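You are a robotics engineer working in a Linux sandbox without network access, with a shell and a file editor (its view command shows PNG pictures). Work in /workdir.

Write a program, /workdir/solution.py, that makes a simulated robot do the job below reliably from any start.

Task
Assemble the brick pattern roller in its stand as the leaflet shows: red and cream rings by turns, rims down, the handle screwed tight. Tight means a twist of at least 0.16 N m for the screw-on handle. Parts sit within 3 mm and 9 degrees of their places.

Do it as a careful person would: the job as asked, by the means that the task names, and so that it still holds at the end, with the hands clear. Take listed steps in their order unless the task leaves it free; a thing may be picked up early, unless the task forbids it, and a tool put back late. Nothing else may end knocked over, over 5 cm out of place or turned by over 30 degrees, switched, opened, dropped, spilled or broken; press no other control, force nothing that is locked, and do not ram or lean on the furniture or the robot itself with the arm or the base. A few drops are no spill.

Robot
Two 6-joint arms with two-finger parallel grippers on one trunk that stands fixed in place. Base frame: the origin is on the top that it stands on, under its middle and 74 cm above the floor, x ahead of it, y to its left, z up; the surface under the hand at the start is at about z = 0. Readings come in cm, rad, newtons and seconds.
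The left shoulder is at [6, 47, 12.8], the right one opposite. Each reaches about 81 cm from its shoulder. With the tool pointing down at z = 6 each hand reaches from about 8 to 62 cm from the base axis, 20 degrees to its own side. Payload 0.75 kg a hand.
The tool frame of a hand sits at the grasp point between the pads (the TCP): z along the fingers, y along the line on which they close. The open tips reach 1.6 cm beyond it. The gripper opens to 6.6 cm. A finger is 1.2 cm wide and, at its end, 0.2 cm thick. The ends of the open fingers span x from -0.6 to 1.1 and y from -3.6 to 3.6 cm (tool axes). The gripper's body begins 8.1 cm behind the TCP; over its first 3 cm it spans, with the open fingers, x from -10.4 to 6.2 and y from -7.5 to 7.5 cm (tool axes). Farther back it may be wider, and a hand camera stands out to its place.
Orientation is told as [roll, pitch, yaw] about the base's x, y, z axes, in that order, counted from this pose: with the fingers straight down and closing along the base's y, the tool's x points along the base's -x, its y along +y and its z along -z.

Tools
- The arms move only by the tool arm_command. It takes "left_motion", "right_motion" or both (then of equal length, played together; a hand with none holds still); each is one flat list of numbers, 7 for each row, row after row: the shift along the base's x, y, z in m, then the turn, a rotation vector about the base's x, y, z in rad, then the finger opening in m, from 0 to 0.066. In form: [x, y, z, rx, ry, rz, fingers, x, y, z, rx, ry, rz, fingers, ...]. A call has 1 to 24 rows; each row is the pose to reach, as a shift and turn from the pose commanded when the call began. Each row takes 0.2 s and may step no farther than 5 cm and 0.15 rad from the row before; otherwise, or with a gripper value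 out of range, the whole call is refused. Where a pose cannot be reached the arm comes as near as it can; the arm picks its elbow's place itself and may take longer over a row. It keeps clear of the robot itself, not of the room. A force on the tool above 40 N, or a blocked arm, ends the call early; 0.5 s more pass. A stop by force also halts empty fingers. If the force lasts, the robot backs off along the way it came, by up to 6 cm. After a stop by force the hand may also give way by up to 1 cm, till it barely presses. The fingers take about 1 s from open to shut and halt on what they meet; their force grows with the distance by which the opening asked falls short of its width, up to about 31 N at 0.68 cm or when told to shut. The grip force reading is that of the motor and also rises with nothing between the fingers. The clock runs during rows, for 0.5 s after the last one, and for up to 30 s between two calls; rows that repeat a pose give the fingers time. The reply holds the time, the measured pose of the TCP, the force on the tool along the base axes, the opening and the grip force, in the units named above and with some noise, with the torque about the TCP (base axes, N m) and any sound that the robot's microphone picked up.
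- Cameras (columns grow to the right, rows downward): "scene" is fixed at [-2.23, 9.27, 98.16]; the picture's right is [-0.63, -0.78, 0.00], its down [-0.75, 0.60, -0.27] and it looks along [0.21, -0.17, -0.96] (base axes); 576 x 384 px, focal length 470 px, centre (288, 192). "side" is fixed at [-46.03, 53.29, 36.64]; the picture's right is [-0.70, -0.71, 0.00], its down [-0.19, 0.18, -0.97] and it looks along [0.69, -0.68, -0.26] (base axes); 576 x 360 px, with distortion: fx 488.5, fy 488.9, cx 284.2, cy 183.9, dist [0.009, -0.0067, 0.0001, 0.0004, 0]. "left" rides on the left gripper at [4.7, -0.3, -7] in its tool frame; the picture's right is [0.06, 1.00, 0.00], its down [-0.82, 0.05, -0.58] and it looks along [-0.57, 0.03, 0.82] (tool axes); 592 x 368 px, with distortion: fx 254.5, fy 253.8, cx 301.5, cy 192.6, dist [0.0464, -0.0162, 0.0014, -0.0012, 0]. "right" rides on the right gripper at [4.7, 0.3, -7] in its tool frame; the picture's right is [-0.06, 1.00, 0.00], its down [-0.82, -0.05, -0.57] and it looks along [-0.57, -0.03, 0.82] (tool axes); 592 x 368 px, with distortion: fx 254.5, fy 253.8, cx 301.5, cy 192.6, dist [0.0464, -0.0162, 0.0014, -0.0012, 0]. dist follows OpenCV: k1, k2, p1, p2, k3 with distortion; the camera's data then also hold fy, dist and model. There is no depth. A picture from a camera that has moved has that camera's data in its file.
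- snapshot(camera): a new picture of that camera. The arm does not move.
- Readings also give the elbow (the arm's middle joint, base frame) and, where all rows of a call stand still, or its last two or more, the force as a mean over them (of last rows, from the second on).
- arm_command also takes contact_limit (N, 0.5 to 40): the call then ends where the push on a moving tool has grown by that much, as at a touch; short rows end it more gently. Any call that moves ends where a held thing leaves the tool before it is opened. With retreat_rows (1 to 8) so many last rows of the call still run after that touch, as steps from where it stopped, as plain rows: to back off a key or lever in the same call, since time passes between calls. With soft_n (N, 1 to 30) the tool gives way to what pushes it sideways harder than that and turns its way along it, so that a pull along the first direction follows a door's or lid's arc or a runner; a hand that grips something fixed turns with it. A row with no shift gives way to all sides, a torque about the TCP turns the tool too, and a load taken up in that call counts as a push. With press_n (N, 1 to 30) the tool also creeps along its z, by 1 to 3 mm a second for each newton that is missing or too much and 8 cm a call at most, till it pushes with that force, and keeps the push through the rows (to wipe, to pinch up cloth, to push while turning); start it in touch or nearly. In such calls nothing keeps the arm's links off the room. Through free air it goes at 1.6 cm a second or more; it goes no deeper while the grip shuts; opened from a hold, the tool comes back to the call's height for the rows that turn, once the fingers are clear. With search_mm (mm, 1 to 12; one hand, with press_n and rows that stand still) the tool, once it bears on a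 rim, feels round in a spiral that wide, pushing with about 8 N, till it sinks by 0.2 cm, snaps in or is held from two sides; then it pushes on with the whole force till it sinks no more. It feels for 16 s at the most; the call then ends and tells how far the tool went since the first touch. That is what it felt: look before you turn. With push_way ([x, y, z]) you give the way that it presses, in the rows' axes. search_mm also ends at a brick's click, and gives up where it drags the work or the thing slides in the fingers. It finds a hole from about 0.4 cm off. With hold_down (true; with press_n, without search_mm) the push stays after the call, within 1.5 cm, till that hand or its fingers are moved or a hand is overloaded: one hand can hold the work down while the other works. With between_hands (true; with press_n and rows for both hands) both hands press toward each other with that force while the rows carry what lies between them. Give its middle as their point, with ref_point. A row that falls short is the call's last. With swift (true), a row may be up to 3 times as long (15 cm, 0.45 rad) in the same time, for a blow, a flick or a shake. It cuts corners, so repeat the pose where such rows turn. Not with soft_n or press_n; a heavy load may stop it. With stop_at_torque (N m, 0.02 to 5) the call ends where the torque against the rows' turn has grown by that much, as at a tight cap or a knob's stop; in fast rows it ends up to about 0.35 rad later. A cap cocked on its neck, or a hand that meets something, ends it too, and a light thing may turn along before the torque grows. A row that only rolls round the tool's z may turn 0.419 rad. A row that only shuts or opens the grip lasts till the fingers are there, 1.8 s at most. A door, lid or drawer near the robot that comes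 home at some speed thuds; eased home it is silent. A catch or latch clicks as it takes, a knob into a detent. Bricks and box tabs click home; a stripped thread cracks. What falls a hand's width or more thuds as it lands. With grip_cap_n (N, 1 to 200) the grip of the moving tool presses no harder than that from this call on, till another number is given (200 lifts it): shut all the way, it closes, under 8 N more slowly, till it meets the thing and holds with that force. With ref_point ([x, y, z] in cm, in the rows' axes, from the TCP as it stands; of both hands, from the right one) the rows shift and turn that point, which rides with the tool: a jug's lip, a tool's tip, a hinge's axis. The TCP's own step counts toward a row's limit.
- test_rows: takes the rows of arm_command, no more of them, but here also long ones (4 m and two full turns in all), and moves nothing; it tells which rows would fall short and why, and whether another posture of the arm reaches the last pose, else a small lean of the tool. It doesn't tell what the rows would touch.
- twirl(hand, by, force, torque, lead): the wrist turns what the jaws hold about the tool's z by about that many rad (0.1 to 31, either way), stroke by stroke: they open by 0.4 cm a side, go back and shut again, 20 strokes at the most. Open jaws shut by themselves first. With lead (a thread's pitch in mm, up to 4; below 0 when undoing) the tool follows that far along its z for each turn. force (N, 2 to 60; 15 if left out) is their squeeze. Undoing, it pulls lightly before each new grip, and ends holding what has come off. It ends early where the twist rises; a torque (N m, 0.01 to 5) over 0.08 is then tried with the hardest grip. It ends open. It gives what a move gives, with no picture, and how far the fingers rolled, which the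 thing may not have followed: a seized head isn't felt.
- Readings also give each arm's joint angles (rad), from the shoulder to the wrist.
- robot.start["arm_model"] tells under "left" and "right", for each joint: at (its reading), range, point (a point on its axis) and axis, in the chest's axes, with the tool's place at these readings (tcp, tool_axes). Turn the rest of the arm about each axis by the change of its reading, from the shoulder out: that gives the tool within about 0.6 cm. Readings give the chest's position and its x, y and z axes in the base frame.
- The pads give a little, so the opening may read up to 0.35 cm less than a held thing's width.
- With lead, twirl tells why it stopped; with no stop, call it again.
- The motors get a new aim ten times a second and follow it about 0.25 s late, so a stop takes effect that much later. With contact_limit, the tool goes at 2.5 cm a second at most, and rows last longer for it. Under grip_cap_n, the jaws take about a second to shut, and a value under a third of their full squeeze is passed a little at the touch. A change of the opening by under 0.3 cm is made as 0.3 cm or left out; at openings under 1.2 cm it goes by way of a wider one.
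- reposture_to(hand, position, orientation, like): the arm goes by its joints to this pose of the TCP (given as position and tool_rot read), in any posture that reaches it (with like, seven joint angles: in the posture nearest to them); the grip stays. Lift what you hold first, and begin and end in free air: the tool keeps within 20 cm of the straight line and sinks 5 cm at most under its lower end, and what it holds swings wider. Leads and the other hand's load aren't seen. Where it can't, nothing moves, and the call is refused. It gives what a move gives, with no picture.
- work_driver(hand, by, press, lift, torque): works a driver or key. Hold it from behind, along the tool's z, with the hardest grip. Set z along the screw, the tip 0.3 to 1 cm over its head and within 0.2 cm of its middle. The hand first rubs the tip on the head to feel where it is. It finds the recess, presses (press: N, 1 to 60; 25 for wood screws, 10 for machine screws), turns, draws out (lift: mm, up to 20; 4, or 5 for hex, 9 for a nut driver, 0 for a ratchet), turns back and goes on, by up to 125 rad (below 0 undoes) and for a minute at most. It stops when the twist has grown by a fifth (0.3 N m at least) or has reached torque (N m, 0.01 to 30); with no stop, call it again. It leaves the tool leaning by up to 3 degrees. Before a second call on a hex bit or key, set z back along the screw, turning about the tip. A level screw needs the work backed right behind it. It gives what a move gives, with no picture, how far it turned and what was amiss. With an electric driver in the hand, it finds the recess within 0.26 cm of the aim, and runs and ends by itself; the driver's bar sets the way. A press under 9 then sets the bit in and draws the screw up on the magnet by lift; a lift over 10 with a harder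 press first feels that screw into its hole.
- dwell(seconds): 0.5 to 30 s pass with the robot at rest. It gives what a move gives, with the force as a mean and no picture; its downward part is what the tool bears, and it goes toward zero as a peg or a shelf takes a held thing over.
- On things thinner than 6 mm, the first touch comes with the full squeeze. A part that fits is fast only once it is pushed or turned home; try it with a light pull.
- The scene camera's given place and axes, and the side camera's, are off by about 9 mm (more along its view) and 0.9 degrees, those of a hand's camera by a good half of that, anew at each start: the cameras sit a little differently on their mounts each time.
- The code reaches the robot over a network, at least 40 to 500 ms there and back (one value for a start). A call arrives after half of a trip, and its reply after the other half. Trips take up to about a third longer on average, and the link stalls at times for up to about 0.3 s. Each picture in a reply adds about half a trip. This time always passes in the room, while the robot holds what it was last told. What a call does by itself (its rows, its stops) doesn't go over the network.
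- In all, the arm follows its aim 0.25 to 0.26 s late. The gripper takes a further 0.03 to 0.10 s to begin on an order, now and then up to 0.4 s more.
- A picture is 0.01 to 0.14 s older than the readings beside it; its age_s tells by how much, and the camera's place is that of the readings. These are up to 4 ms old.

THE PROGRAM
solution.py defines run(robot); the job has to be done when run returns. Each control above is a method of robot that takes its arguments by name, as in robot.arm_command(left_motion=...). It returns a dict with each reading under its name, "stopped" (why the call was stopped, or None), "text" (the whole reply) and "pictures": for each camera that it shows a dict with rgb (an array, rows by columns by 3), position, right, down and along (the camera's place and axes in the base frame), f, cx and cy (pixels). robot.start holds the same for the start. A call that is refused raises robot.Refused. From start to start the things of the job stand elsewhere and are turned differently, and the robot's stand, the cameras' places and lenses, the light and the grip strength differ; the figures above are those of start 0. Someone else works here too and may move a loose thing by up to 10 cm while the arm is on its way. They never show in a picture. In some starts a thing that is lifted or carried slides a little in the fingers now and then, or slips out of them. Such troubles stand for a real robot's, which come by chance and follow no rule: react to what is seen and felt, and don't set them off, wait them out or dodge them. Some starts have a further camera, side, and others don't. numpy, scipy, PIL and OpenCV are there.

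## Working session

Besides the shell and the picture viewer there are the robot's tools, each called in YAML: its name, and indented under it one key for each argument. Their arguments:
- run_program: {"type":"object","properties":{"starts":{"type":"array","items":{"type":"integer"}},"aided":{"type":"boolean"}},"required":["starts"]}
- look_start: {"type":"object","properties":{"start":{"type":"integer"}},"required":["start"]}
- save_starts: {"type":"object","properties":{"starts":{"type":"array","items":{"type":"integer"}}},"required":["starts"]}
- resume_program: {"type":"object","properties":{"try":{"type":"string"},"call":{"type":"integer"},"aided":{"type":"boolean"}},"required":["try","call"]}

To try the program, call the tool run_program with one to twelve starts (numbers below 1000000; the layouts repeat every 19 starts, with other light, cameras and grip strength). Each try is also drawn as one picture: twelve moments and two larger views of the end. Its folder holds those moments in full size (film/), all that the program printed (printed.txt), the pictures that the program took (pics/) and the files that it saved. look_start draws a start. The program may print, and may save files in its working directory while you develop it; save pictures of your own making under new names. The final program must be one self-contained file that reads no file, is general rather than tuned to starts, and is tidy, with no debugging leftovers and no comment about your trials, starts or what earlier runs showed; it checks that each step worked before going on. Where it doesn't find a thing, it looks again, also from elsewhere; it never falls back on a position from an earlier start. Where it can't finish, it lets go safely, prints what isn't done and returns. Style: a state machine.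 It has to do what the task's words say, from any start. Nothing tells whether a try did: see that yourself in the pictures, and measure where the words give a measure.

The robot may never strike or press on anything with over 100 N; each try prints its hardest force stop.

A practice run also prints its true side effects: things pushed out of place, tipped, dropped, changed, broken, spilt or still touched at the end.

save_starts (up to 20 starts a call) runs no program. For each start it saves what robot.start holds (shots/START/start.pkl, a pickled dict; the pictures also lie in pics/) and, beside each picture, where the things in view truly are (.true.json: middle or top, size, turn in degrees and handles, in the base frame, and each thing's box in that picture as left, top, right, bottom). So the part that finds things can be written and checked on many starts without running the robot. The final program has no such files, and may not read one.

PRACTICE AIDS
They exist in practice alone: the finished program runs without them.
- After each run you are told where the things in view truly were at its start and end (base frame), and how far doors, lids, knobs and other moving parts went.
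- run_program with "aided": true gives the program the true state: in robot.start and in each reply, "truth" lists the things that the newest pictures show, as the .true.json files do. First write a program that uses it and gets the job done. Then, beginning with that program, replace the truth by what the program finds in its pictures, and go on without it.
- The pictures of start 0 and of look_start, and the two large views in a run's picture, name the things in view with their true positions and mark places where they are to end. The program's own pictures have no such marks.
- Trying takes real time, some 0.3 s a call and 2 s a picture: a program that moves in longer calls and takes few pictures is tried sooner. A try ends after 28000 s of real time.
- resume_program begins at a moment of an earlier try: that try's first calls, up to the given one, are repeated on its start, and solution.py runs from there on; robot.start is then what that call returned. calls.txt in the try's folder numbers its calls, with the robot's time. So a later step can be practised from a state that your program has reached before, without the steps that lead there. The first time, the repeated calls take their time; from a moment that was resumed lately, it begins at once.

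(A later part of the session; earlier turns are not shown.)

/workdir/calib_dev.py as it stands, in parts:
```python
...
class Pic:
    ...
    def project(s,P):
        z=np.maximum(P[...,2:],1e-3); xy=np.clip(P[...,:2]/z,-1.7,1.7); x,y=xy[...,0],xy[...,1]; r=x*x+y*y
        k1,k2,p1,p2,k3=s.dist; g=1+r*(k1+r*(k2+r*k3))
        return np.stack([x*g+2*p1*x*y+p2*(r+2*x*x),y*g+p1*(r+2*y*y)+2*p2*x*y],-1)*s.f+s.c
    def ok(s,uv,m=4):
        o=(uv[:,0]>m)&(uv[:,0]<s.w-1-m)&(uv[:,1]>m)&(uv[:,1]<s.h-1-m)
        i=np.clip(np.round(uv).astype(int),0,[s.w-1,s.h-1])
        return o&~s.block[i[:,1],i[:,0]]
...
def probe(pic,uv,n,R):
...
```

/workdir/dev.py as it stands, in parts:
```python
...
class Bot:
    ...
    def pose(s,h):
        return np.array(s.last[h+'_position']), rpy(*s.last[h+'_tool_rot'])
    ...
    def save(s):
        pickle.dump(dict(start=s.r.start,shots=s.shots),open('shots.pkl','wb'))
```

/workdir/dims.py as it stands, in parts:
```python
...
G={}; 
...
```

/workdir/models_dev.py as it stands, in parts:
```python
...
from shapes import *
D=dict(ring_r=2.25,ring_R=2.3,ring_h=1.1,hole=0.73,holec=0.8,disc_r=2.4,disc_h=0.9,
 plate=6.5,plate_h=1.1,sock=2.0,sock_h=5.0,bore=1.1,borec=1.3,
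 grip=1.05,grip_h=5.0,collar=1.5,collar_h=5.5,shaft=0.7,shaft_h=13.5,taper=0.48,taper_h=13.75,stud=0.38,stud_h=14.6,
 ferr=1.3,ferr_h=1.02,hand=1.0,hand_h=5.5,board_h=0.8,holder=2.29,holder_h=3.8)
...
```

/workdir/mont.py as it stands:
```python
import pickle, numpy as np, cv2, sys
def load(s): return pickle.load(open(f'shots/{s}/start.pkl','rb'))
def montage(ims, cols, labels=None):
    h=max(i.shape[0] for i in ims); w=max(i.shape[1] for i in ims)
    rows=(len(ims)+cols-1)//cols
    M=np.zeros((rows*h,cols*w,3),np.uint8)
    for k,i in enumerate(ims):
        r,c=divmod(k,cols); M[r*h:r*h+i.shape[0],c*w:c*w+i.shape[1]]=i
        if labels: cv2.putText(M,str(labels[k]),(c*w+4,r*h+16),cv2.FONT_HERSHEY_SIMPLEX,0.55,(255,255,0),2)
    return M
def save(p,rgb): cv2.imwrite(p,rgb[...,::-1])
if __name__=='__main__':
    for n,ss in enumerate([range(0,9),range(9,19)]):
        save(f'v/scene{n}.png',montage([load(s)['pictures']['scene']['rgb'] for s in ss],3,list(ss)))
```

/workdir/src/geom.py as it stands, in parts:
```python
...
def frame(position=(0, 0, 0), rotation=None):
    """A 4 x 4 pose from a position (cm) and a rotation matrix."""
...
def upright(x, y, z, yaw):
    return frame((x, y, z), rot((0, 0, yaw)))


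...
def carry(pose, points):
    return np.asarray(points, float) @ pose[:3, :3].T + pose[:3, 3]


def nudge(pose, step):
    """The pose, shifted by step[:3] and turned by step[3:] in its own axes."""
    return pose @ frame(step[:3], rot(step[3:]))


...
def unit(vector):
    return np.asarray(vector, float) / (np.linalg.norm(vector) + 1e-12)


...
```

View /workdir/v/a.png

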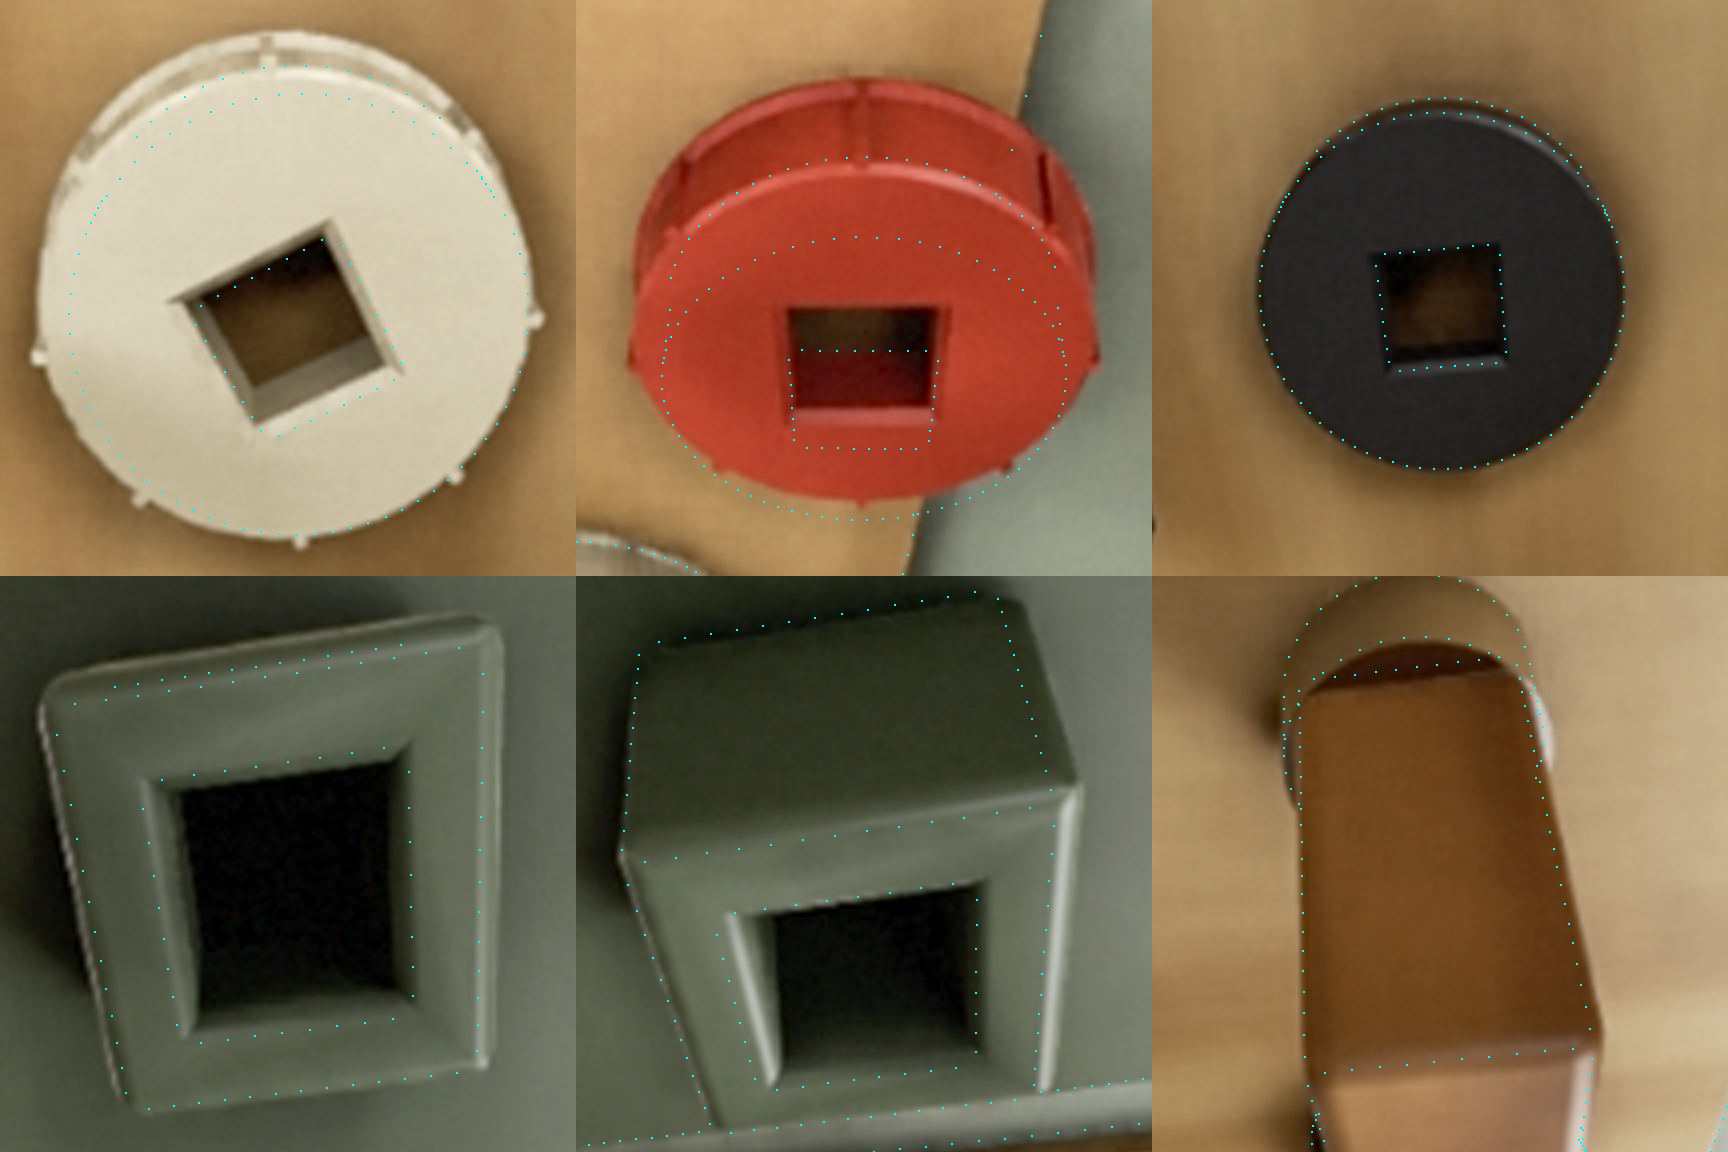

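```bash
cd /workdir
cat > ringdim.py <<'E'
from calib_dev import *
import json
from scipy.optimize import least_squares
np.set_printoptions(precision=3,suppress=True,linewidth=170)
# hand-picked points (zoom 4 crops) : top circle, rim circle, chamfer corners, inner corners, bottom far edge
def px(pts,cx,cy,ox): return (np.array(pts,float)-[ox,0]+.5)/4-.5+[cx-72,cy-72]
data=[('059_left',px([(270,66),(160,112),(85,190),(420,97),(495,185),(527,290),(490,435),(380,522),(230,535),(110,472),(52,380)],302,120,0),px([(290,31),(170,58),(90,135),(420,62),(490,135)],302,120,0),px([(168,300),(329,219),(406,376),(251,433)],302,120,0),px([(188,303),(322,236),(385,363),(257,421)],302,120,0)),
('066_left',px([(862,160),(760,178),(680,232),(970,182),(1055,245),(1090,340),(1050,430),(940,490),(790,490),(680,430),(640,340)],311,110,576),px([(862,79),(760,97),(680,152),(970,100),(1055,165)],311,110,576),px([(777,305),(951,305),(940,423),(787,424)],311,110,576),px([(791,311),(936,311),(928,405),(798,407)],311,110,576))]
pics=[]
for n,*_ in data:
    p=json.load(open(f'runs/004_start0/pics/{n}.json')); p['rgb']=cv2.imread(f'runs/004_start0/pics/{n}.png')[...,::-1].copy(); pics.append(Pic(p))
T0=[inv(pics[0].pose)@upright(26.3,12.9,.8,np.radians(-59)),inv(pics[1].pose)@upright(20.9,24.8,.8,np.radians(-85))]
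a=np.linspace(0,2*np.pi,1500)
def res(x):
    R,c,h,dz,zr=x[12:]; out=[]
    for k,(n,top,rim,cc,ic) in enumerate(data):
        T=nudge(T0[k],x[6*k:6*k+6]); pr=lambda P:pics[k].project(carry(T,P))
        for pts,r,z in((top,2.25,1.1),(rim,R,0)):
            u=pr(np.column_stack([r*np.cos(a),r*np.sin(a),z+0*a])); t=np.gradient(u,axis=0); t/=np.linalg.norm(t,axis=1)[:,None]
            for q in pts:
                j=np.linalg.norm(u-q,axis=1).argmin(); out.append(t[j,0]*(q-u[j])[1]-t[j,1]*(q-u[j])[0])
        for pts,r,z in((cc,c,1.1),(ic,h,1.1-dz)):
            u=pr(np.array([[r,r,z],[r,-r,z],[-r,r,z],[-r,-r,z]]))
            for q in pts: out+=list(q-u[np.linalg.norm(u-q,axis=1).argmin()])
    return np.array(out+[zr])
r=least_squares(res,np.r_[np.zeros(12),2.35,.85,.73,.1,0]); print(r.x,np.abs(r.fun).max(),r.fun.std())
E
python3 ringdim.py
cat > fing.py <<'E'
from calib_dev import *
S=pickle.load(open('runs/005_start0/shots.pkl','rb'))['shots']; ims=[]
for i in (10,15,17):
    s=S[i]; print(s['read']['right_gripper_width'])
    im=(255*(s['pic']['rgb']/255)**.45).astype(np.uint8); im=cv2.resize(im,None,fx=1.5,fy=1.5,interpolation=cv2.INTER_CUBIC)
    for x in range(0,592,50): cv2.line(im,(int(x*1.5),0),(int(x*1.5),8),(255,0,0)); cv2.line(im,(0,int(x*1.5)),(8,int(x*1.5)),(255,0,0))
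    ims.append(im)
im=load(2)['pictures']['right']['rgb']; ims.append(cv2.resize((255*(im/255)**.45).astype(np.uint8),None,fx=1.5,fy=1.5))
save('v/a.png',montage(ims,2))
d=pickle.load(open('runs/006_start28/shots.pkl','rb'))
prev=None
for s in d['shots']:
    c=[t['centre'] for t in s['truth'] if t['name']=='roller stand']
    if c and c!=prev: print(s['read']['t'],c,s['read']['right_position'],s['read']['left_position']); prev=c
E
python3 fing.py
```

```text
[-0.542 -0.857  0.898 -0.035 -0.002 -0.018 -0.487 -1.357  0.075 -0.003  0.005 -0.003  2.36   0.812  0.682  0.071  0.   ] 2.3277310409950394 0.8276060259455306
6.6
4.5
2.0
9.1 [[27.1, -4.0, 2.5]] [30.65, -3.83, 21.1] [27.92, 32.17, 24.02]
191.3 [[27.4, -4.0, 2.5]] [29.88, -35.15, 23.96] [31.91, -2.81, 11.52]
194.7 [[37.0, -4.9, 2.5]] [29.88, -35.15, 23.96] [36.42, -0.3, 18.31]
```

View /workdir/v/a.png

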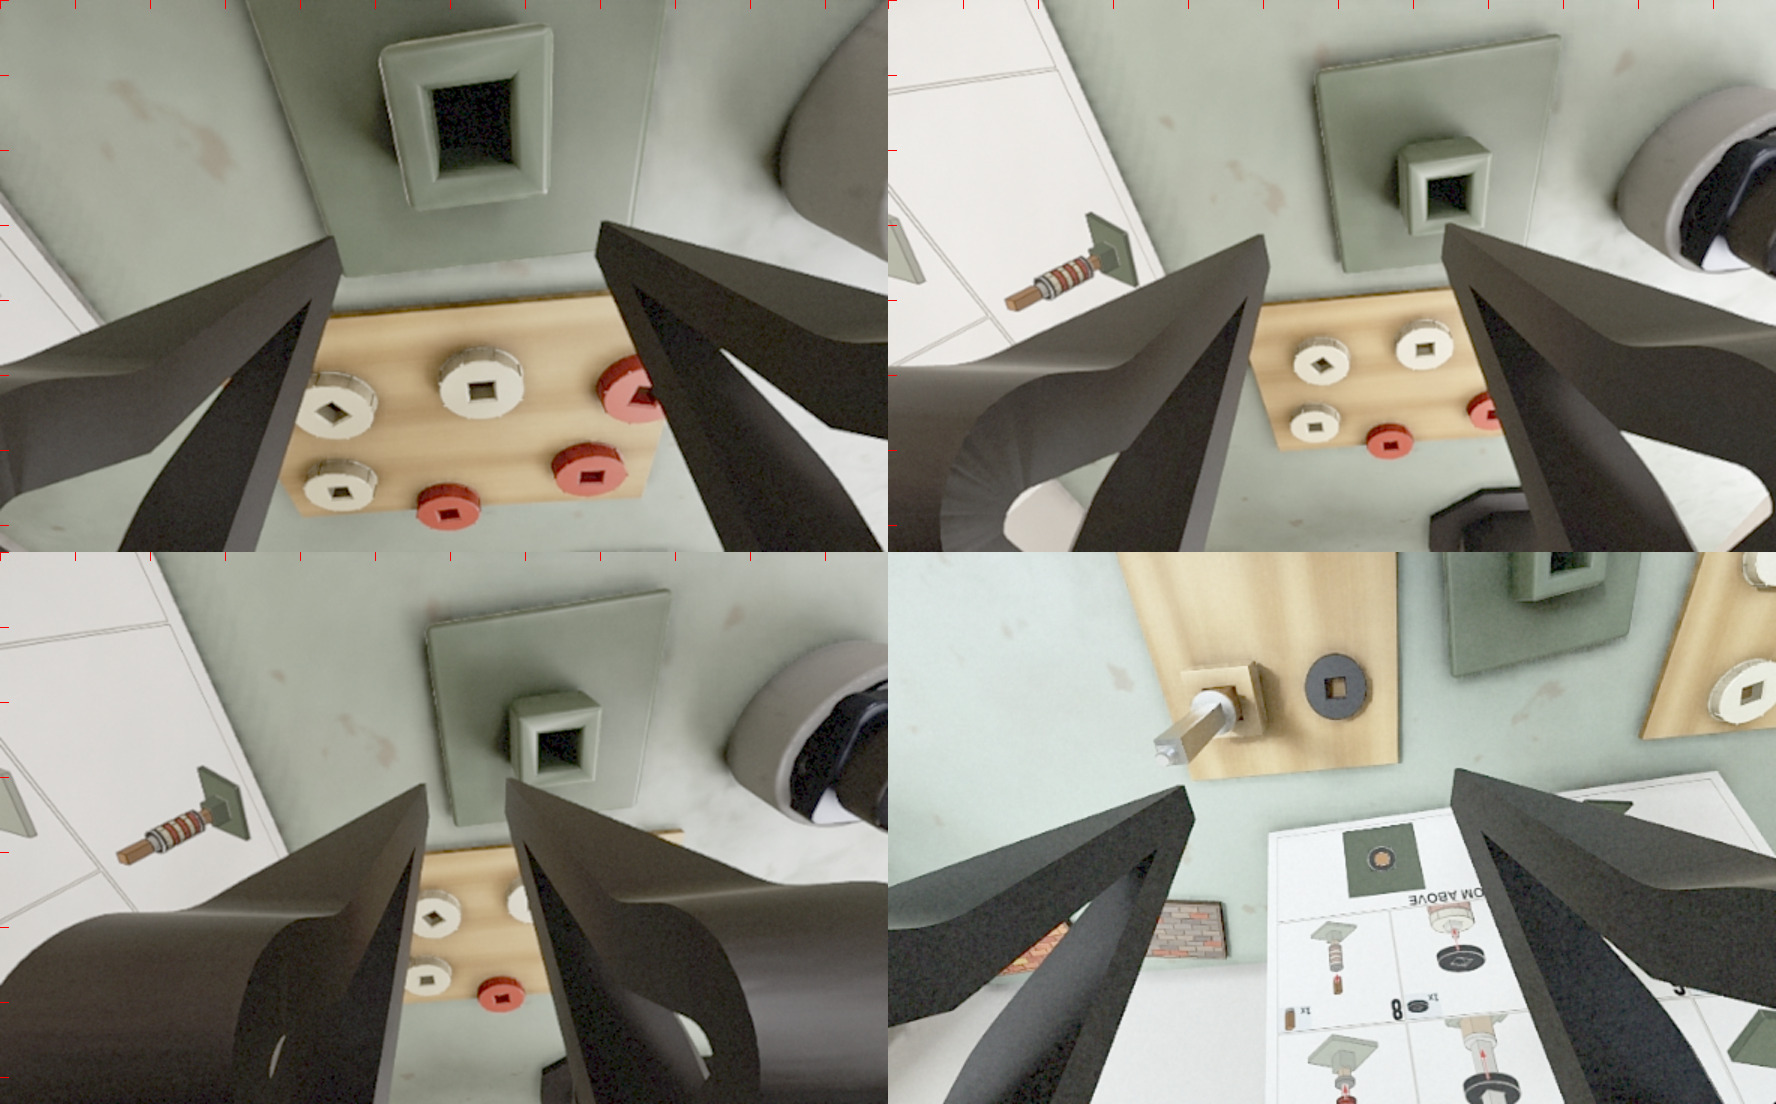

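```bash
cd /workdir; cat > fing2.py <<'E'
from calib_dev import *
from scipy.optimize import least_squares
np.set_printoptions(precision=3,suppress=True,linewidth=170)
R0=np.diag([-1.,1,-1])
def tool(read,h): return frame(read[h+'_position'],Rotation.from_euler('xyz',read[h+'_tool_rot']).as_matrix()@R0)
items=[]
S=pickle.load(open('runs/005_start0/shots.pkl','rb'))['shots']
for i in (10,15,17): items.append((0,Pic(S[i]['pic']),S[i]['read'],'right'))
n=1
for s in range(19):
    d=load(s)
    for h in('left','right'):
        items.append((n,Pic(d['pictures'][h]),d,h)); n+=1
def pts(g,w):
    a,t,cx,cy,dx,dy=g; P=[];T=[]
    for s in(-1,1):
        c=np.array([[dx,dy,-1.5],[a,t,1.6],[a,0,1.6],[-a,0,1.6],[cx,cy,-3]]); c[:,1]=s*(c[:,1]+w/2)
        for i,m in((0,20),(2,10),(3,20)):
            u=np.linspace(.1,.9,m)[:,None]; P.append(c[i]+u*(c[i+1]-c[i])); T.append(np.tile(unit(c[i+1]-c[i])*s,(m,1)))
    return np.vstack(P),np.vstack(T)
def uvn(pic,Mt,g,w):
    P,T=pts(g,w); uv=pic.project(carry(inv(Mt),P)); t=pic.project(carry(inv(Mt),P+.01*T))-uv; t/=np.linalg.norm(t,axis=1)[:,None]
    return uv,np.stack([t[:,1],-t[:,0]],1)
g=np.array([.6,.2,-1.6,.25,1.35,1.15]); X=np.zeros((n,6)); M0=[inv(tool(r,h))@p.pose for _,p,r,h in items]; Wd=[r[h+'_gripper_width'] for _,p,r,h in items]
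for k,(j,p,r,h) in enumerate(items):
    if k in(1,2): continue
    lum=cv2.GaussianBlur(p.tone.mean(2),(0,0),1.5); P,T=pts(g,Wd[k]); uv,nn=uvn(p,M0[k],g,Wd[k]); Pc=carry(inv(M0[k]),P)
    gr=np.arange(-1.5,1.51,.1); G=np.array(np.meshgrid(gr,gr,gr[::2])).reshape(3,-1).T
    u=p.project(Pc[None,::2]-G[:,None]); f=lambda q:lum[np.clip(q[...,1].round().astype(int),0,367),np.clip(q[...,0].round().astype(int),0,591)]
    sc=(np.tanh((f(u+3*nn[::2])-f(u-3*nn[::2]))/.1)).mean(1); X[j,:3]=G[np.abs(sc).argmax()]
print(sc.max(),sc.min())
for R in(8,6,4,3,2,2):
    obs=[]
    for k,(j,p,r,h) in enumerate(items):
        uv,nn=uvn(p,nudge(M0[k],X[j]),g,Wd[k]); off,w=probe(p,uv,nn,R); obs.append((uv+off[:,None]*nn,nn,w*p.ok(uv)))
    for it in range(2):
        H=np.zeros((6+6*n,)*2); b=np.zeros(6+6*n); rs=[]
        for k,(j,p,r,h) in enumerate(items):
            f=lambda x:((uvn(p,nudge(M0[k],x[6:]),x[:6],Wd[k])[0]-obs[k][0])*obs[k][1]).sum(1)
            x=np.r_[g,X[j]]; r0=f(x); J=np.column_stack([(f(x+1e-5*e)-r0)/1e-5 for e in np.eye(12)]); w=obs[k][2]/(1+(r0/(R/3))**2)
            ix=np.r_[0:6,6+6*j:12+6*j]; H[np.ix_(ix,ix)]+=J.T@(J*w[:,None]); b[ix]-=J.T@(w*r0); rs.append(np.median(abs(r0)))
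        pr=np.r_[np.full(6,0.),np.tile([4,4,4,1e4,1e4,1e4],n)]; d=np.linalg.solve(H+np.diag(pr+1e-3),b-pr*np.r_[g,X.ravel()]); g+=d[:6]; X+=d[6:].reshape(-1,6)
    print(R,g,np.median(rs),np.max(rs))
print(X.mean(0),X.std(0),abs(X).max(0)); print(X[0],X[2]); print([np.round(M0[k][:3,3],2) for k in (3,4,5,6,7,8)], [round(items[k][1].f[0]) for k in range(3,41,4)])
E
python3 fing2.py
python3 - <<'E'
import sys; sys.path.insert(0,'/workdir')
from calib_dev import *
import json
Ts=pickle.load(open('v/dimposes.pkl','rb'))
for k,n,T,x in[(15,'059_left',upright(26.3,12.9,.8,np.radians(-59)),[-0.542,-0.857,0.898,-0.035,-0.002,-0.018]),(17,'066_left',upright(20.9,24.8,.8,np.radians(-85)),[-0.487,-1.357,0.075,-0.003,0.005,-0.003])]:
    p=json.load(open(f'runs/004_start0/pics/{n}.json')); p['rgb']=cv2.imread(f'runs/004_start0/pics/{n}.png')[...,::-1].copy(); p=Pic(p)
    Ts[k]=T@inv(nudge(inv(p.pose)@T,np.array(x)))
    if k==15:
        p2=json.load(open(f'runs/004_start0/pics/062_left.json')); p2['rgb']=p.rgb; Ts[16]=Pic(p2).pose@inv(p.pose)@Ts[15]
pickle.dump(Ts,open('v/dimposes.pkl','wb'))
E
sed -i 's/ring_R=2.3,/ring_R=2.36,/' models_dev.py; python3 dims.py >/dev/null;python3 dims.py | grep -E "ring"
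```

```text
0.5261625 -0.98840994
8 [ 0.499  0.201 -2.076  0.427  1.158  1.434] 0.15652803354715827 0.5284770778292279
6 [ 0.487  0.214 -2.13   0.454  1.126  1.521] 0.0854966892039834 0.2931922234083094
4 [ 0.487  0.213 -2.137  0.457  1.121  1.534] 0.08399468294049345 0.27211809854413893
3 [ 0.487  0.213 -2.136  0.457  1.123  1.527] 0.0816220969409996 0.2688565583541589
2 [ 0.486  0.22  -2.135  0.456  1.125  1.525] 0.08218364925508952 0.2657301240625122
2 [ 0.486  0.222 -2.136  0.457  1.125  1.526] 0.07897405804982476 0.2665592266404957
[ 0.11   0.303  0.279 -0.002  0.002  0.001] [0.342 0.256 0.626 0.004 0.007 0.007] [0.771 0.872 1.469 0.009 0.016 0.019]
[-0.142  0.017 -0.069  0.001 -0.011  0.004] [-0.34  -0.024 -0.087 -0.    -0.003  0.002]
[array([ 4.63, -0.31, -7.01]), array([ 4.64,  0.3 , -6.97]), array([ 4.82, -0.22, -7.04]), array([ 4.88,  0.31, -6.95]), array([ 4.82, -0.32, -7.06]), array([ 4.78,  0.18, -6.97])] [254, 254, 254, 254, 254, 254, 254, 254, 254, 254]
('ring', 'holec', np.float64(1.1)) 208 half 0.815 dz -0.024 dxy [0.01 0.01] w 0.96 mad 0.44
('ring', 'ring_R', np.float64(0.0)) 169 half 2.383 dz -0.012 dxy [0.01 0.05] w 0.94 mad 0.35
('ring', 'ring_r', 'v') 44 half 2.263 dz -0.000 dxy [-0.   -0.01] w 0.95 mad 0.72
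('ring', 'ring_r', np.float64(1.1)) 424 half 2.288 dz -0.064 dxy [0.01 0.03] w 0.97 mad 0.51
```

save_starts:
  starts: [119,120,121,122,123,124,125,126,127,128,129,130,131,132,133,134,135,136,137,138]

```text
shots/119: start.pkl, pics/000_scene.true.json, pics/000_right.true.json, pics/000_left.true.json, pics/000_side.true.json
shots/120: start.pkl, pics/000_scene.true.json, pics/000_right.true.json, pics/000_left.true.json, pics/000_side.true.json
shots/121: start.pkl, pics/000_scene.true.json, pics/000_right.true.json, pics/000_left.true.json, pics/000_side.true.json
shots/122: start.pkl, pics/000_scene.true.json, pics/000_right.true.json, pics/000_left.true.json, pics/000_side.true.json
shots/123: start.pkl, pics/000_scene.true.json, pics/000_right.true.json, pics/000_left.true.json, pics/000_side.true.json
shots/124: start.pkl, pics/000_scene.true.json, pics/000_right.true.json, pics/000_left.true.json, pics/000_side.true.json
shots/125: start.pkl, pics/000_scene.true.json, pics/000_right.true.json, pics/000_left.true.json, pics/000_side.true.json
shots/126: start.pkl, pics/000_scene.true.json, pics/000_right.true.json, pics/000_left.true.json, pics/000_side.true.json
shots/127: start.pkl, pics/000_scene.true.json, pics/000_right.true.json, pics/000_left.true.json, pics/000_side.true.json
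shots/128: start.pkl, pics/000_scene.true.json, pics/000_right.true.json, pics/000_left.true.json, pics/000_side.true.json
shots/129: start.pkl, pics/000_scene.true.json, pics/000_right.true.json, pics/000_left.true.json, pics/000_side.true.json
shots/130: start.pkl, pics/000_scene.true.json, pics/000_right.true.json, pics/000_left.true.json, pics/000_side.true.json
shots/131: start.pkl, pics/000_scene.true.json, pics/000_right.true.json, pics/000_left.true.json, pics/000_side.true.json
shots/132: start.pkl, pics/000_scene.true.json, pics/000_right.true.json, pics/000_left.true.json, pics/000_side.true.json
shots/133: start.pkl, pics/000_scene.true.json, pics/000_right.true.json, pics/000_left.true.json, pics/000_side.true.json
shots/134: start.pkl, pics/000_scene.true.json, pics/000_right.true.json, pics/000_left.true.json, pics/000_side.true.json
shots/135: start.pkl, pics/000_scene.true.json, pics/000_right.true.json, pics/000_left.true.json, pics/000_side.true.json
shots/136: start.pkl, pics/000_scene.true.json, pics/000_right.true.json, pics/000_left.true.json, pics/000_side.true.json
shots/137: start.pkl, pics/000_scene.true.json, pics/000_right.true.json, pics/000_left.true.json, pics/000_side.true.json
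shots/138: start.pkl, pics/000_scene.true.json, pics/000_right.true.json, pics/000_left.true.json, pics/000_side.true.json
```

```bash
cd /workdir
cat > col.py <<'E'
from calib_dev import *
import json,os
np.set_printoptions(precision=2,suppress=True,linewidth=170)
C={}
ss=sorted(int(x) for x in os.listdir('shots'))
for s in ss:
    d=load(s)
    for cam in('scene','left','right'):
        p=Pic(d['pictures'][cam]); th=json.load(open(f'shots/{s}/pics/000_{cam}.true.json'))['things']
        L=np.log(cv2.blur(p.rgb.astype(np.float32),(3,3))+6); F=np.stack([L[...,0]-L[...,1],L[...,2]-L[...,1],L[...,1]],-1)
        for t in th:
            l,tp,r,b=t['box']; n=t['name']
            if min(l,tp)<2 or r>p.w-3 or b>p.h-3: continue
            yy,xx=np.mgrid[:p.h,:p.w]; rr=np.hypot((xx-(l+r)/2)/(r-l)*2,(yy-(tp+b)/2)/(b-tp)*2)
            if 'ring' in n and 'board' not in n or 'disc' in n: m=(rr>.5)&(rr<.7)
            elif 'handle' in n: m=rr<.4
            elif 'stand' in n: m=(rr>.45)&(rr<.65)
            elif 'board' in n: m=rr<.6
            else: continue
            if m.sum()>5: C.setdefault((n,cam=='scene'),[]).append(np.median(F[m],0))
        if cam=='scene':
            P=np.array([[x,y,0] for x in range(-10,0,2) for y in list(range(-30,-10,2))+list(range(10,30,2))]); uv=p.project(carry(inv(p.pose),P)); o=p.ok(uv); uv=uv[o].astype(int)
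            C.setdefault(('table',True),[]).append(np.median(F[uv[:,1],uv[:,0]],0))
for k in sorted(C):
    a=np.array(C[k]); print(k,len(a)); print('    ',*[np.percentile(a[:,i],[2,10,50,90,98]) for i in range(3)])
save('v/a.png',montage([cv2.resize(load(s)['pictures']['scene']['rgb'],None,fx=.6,fy=.6,interpolation=cv2.INTER_AREA) for s in ss[19:]],5,[f'{s} L{s%19}' for s in ss[19:]]))
print([ (s,'side' in load(s)['pictures']) for s in ss[19:]])
E
python3 col.py
```

```text
Traceback (most recent call last):
  File "/workdir/col.py", line 12, in <module>
    l,tp,r,b=t['box']; n=t['name']
             ~^^^^^^^
KeyError: 'box'
```

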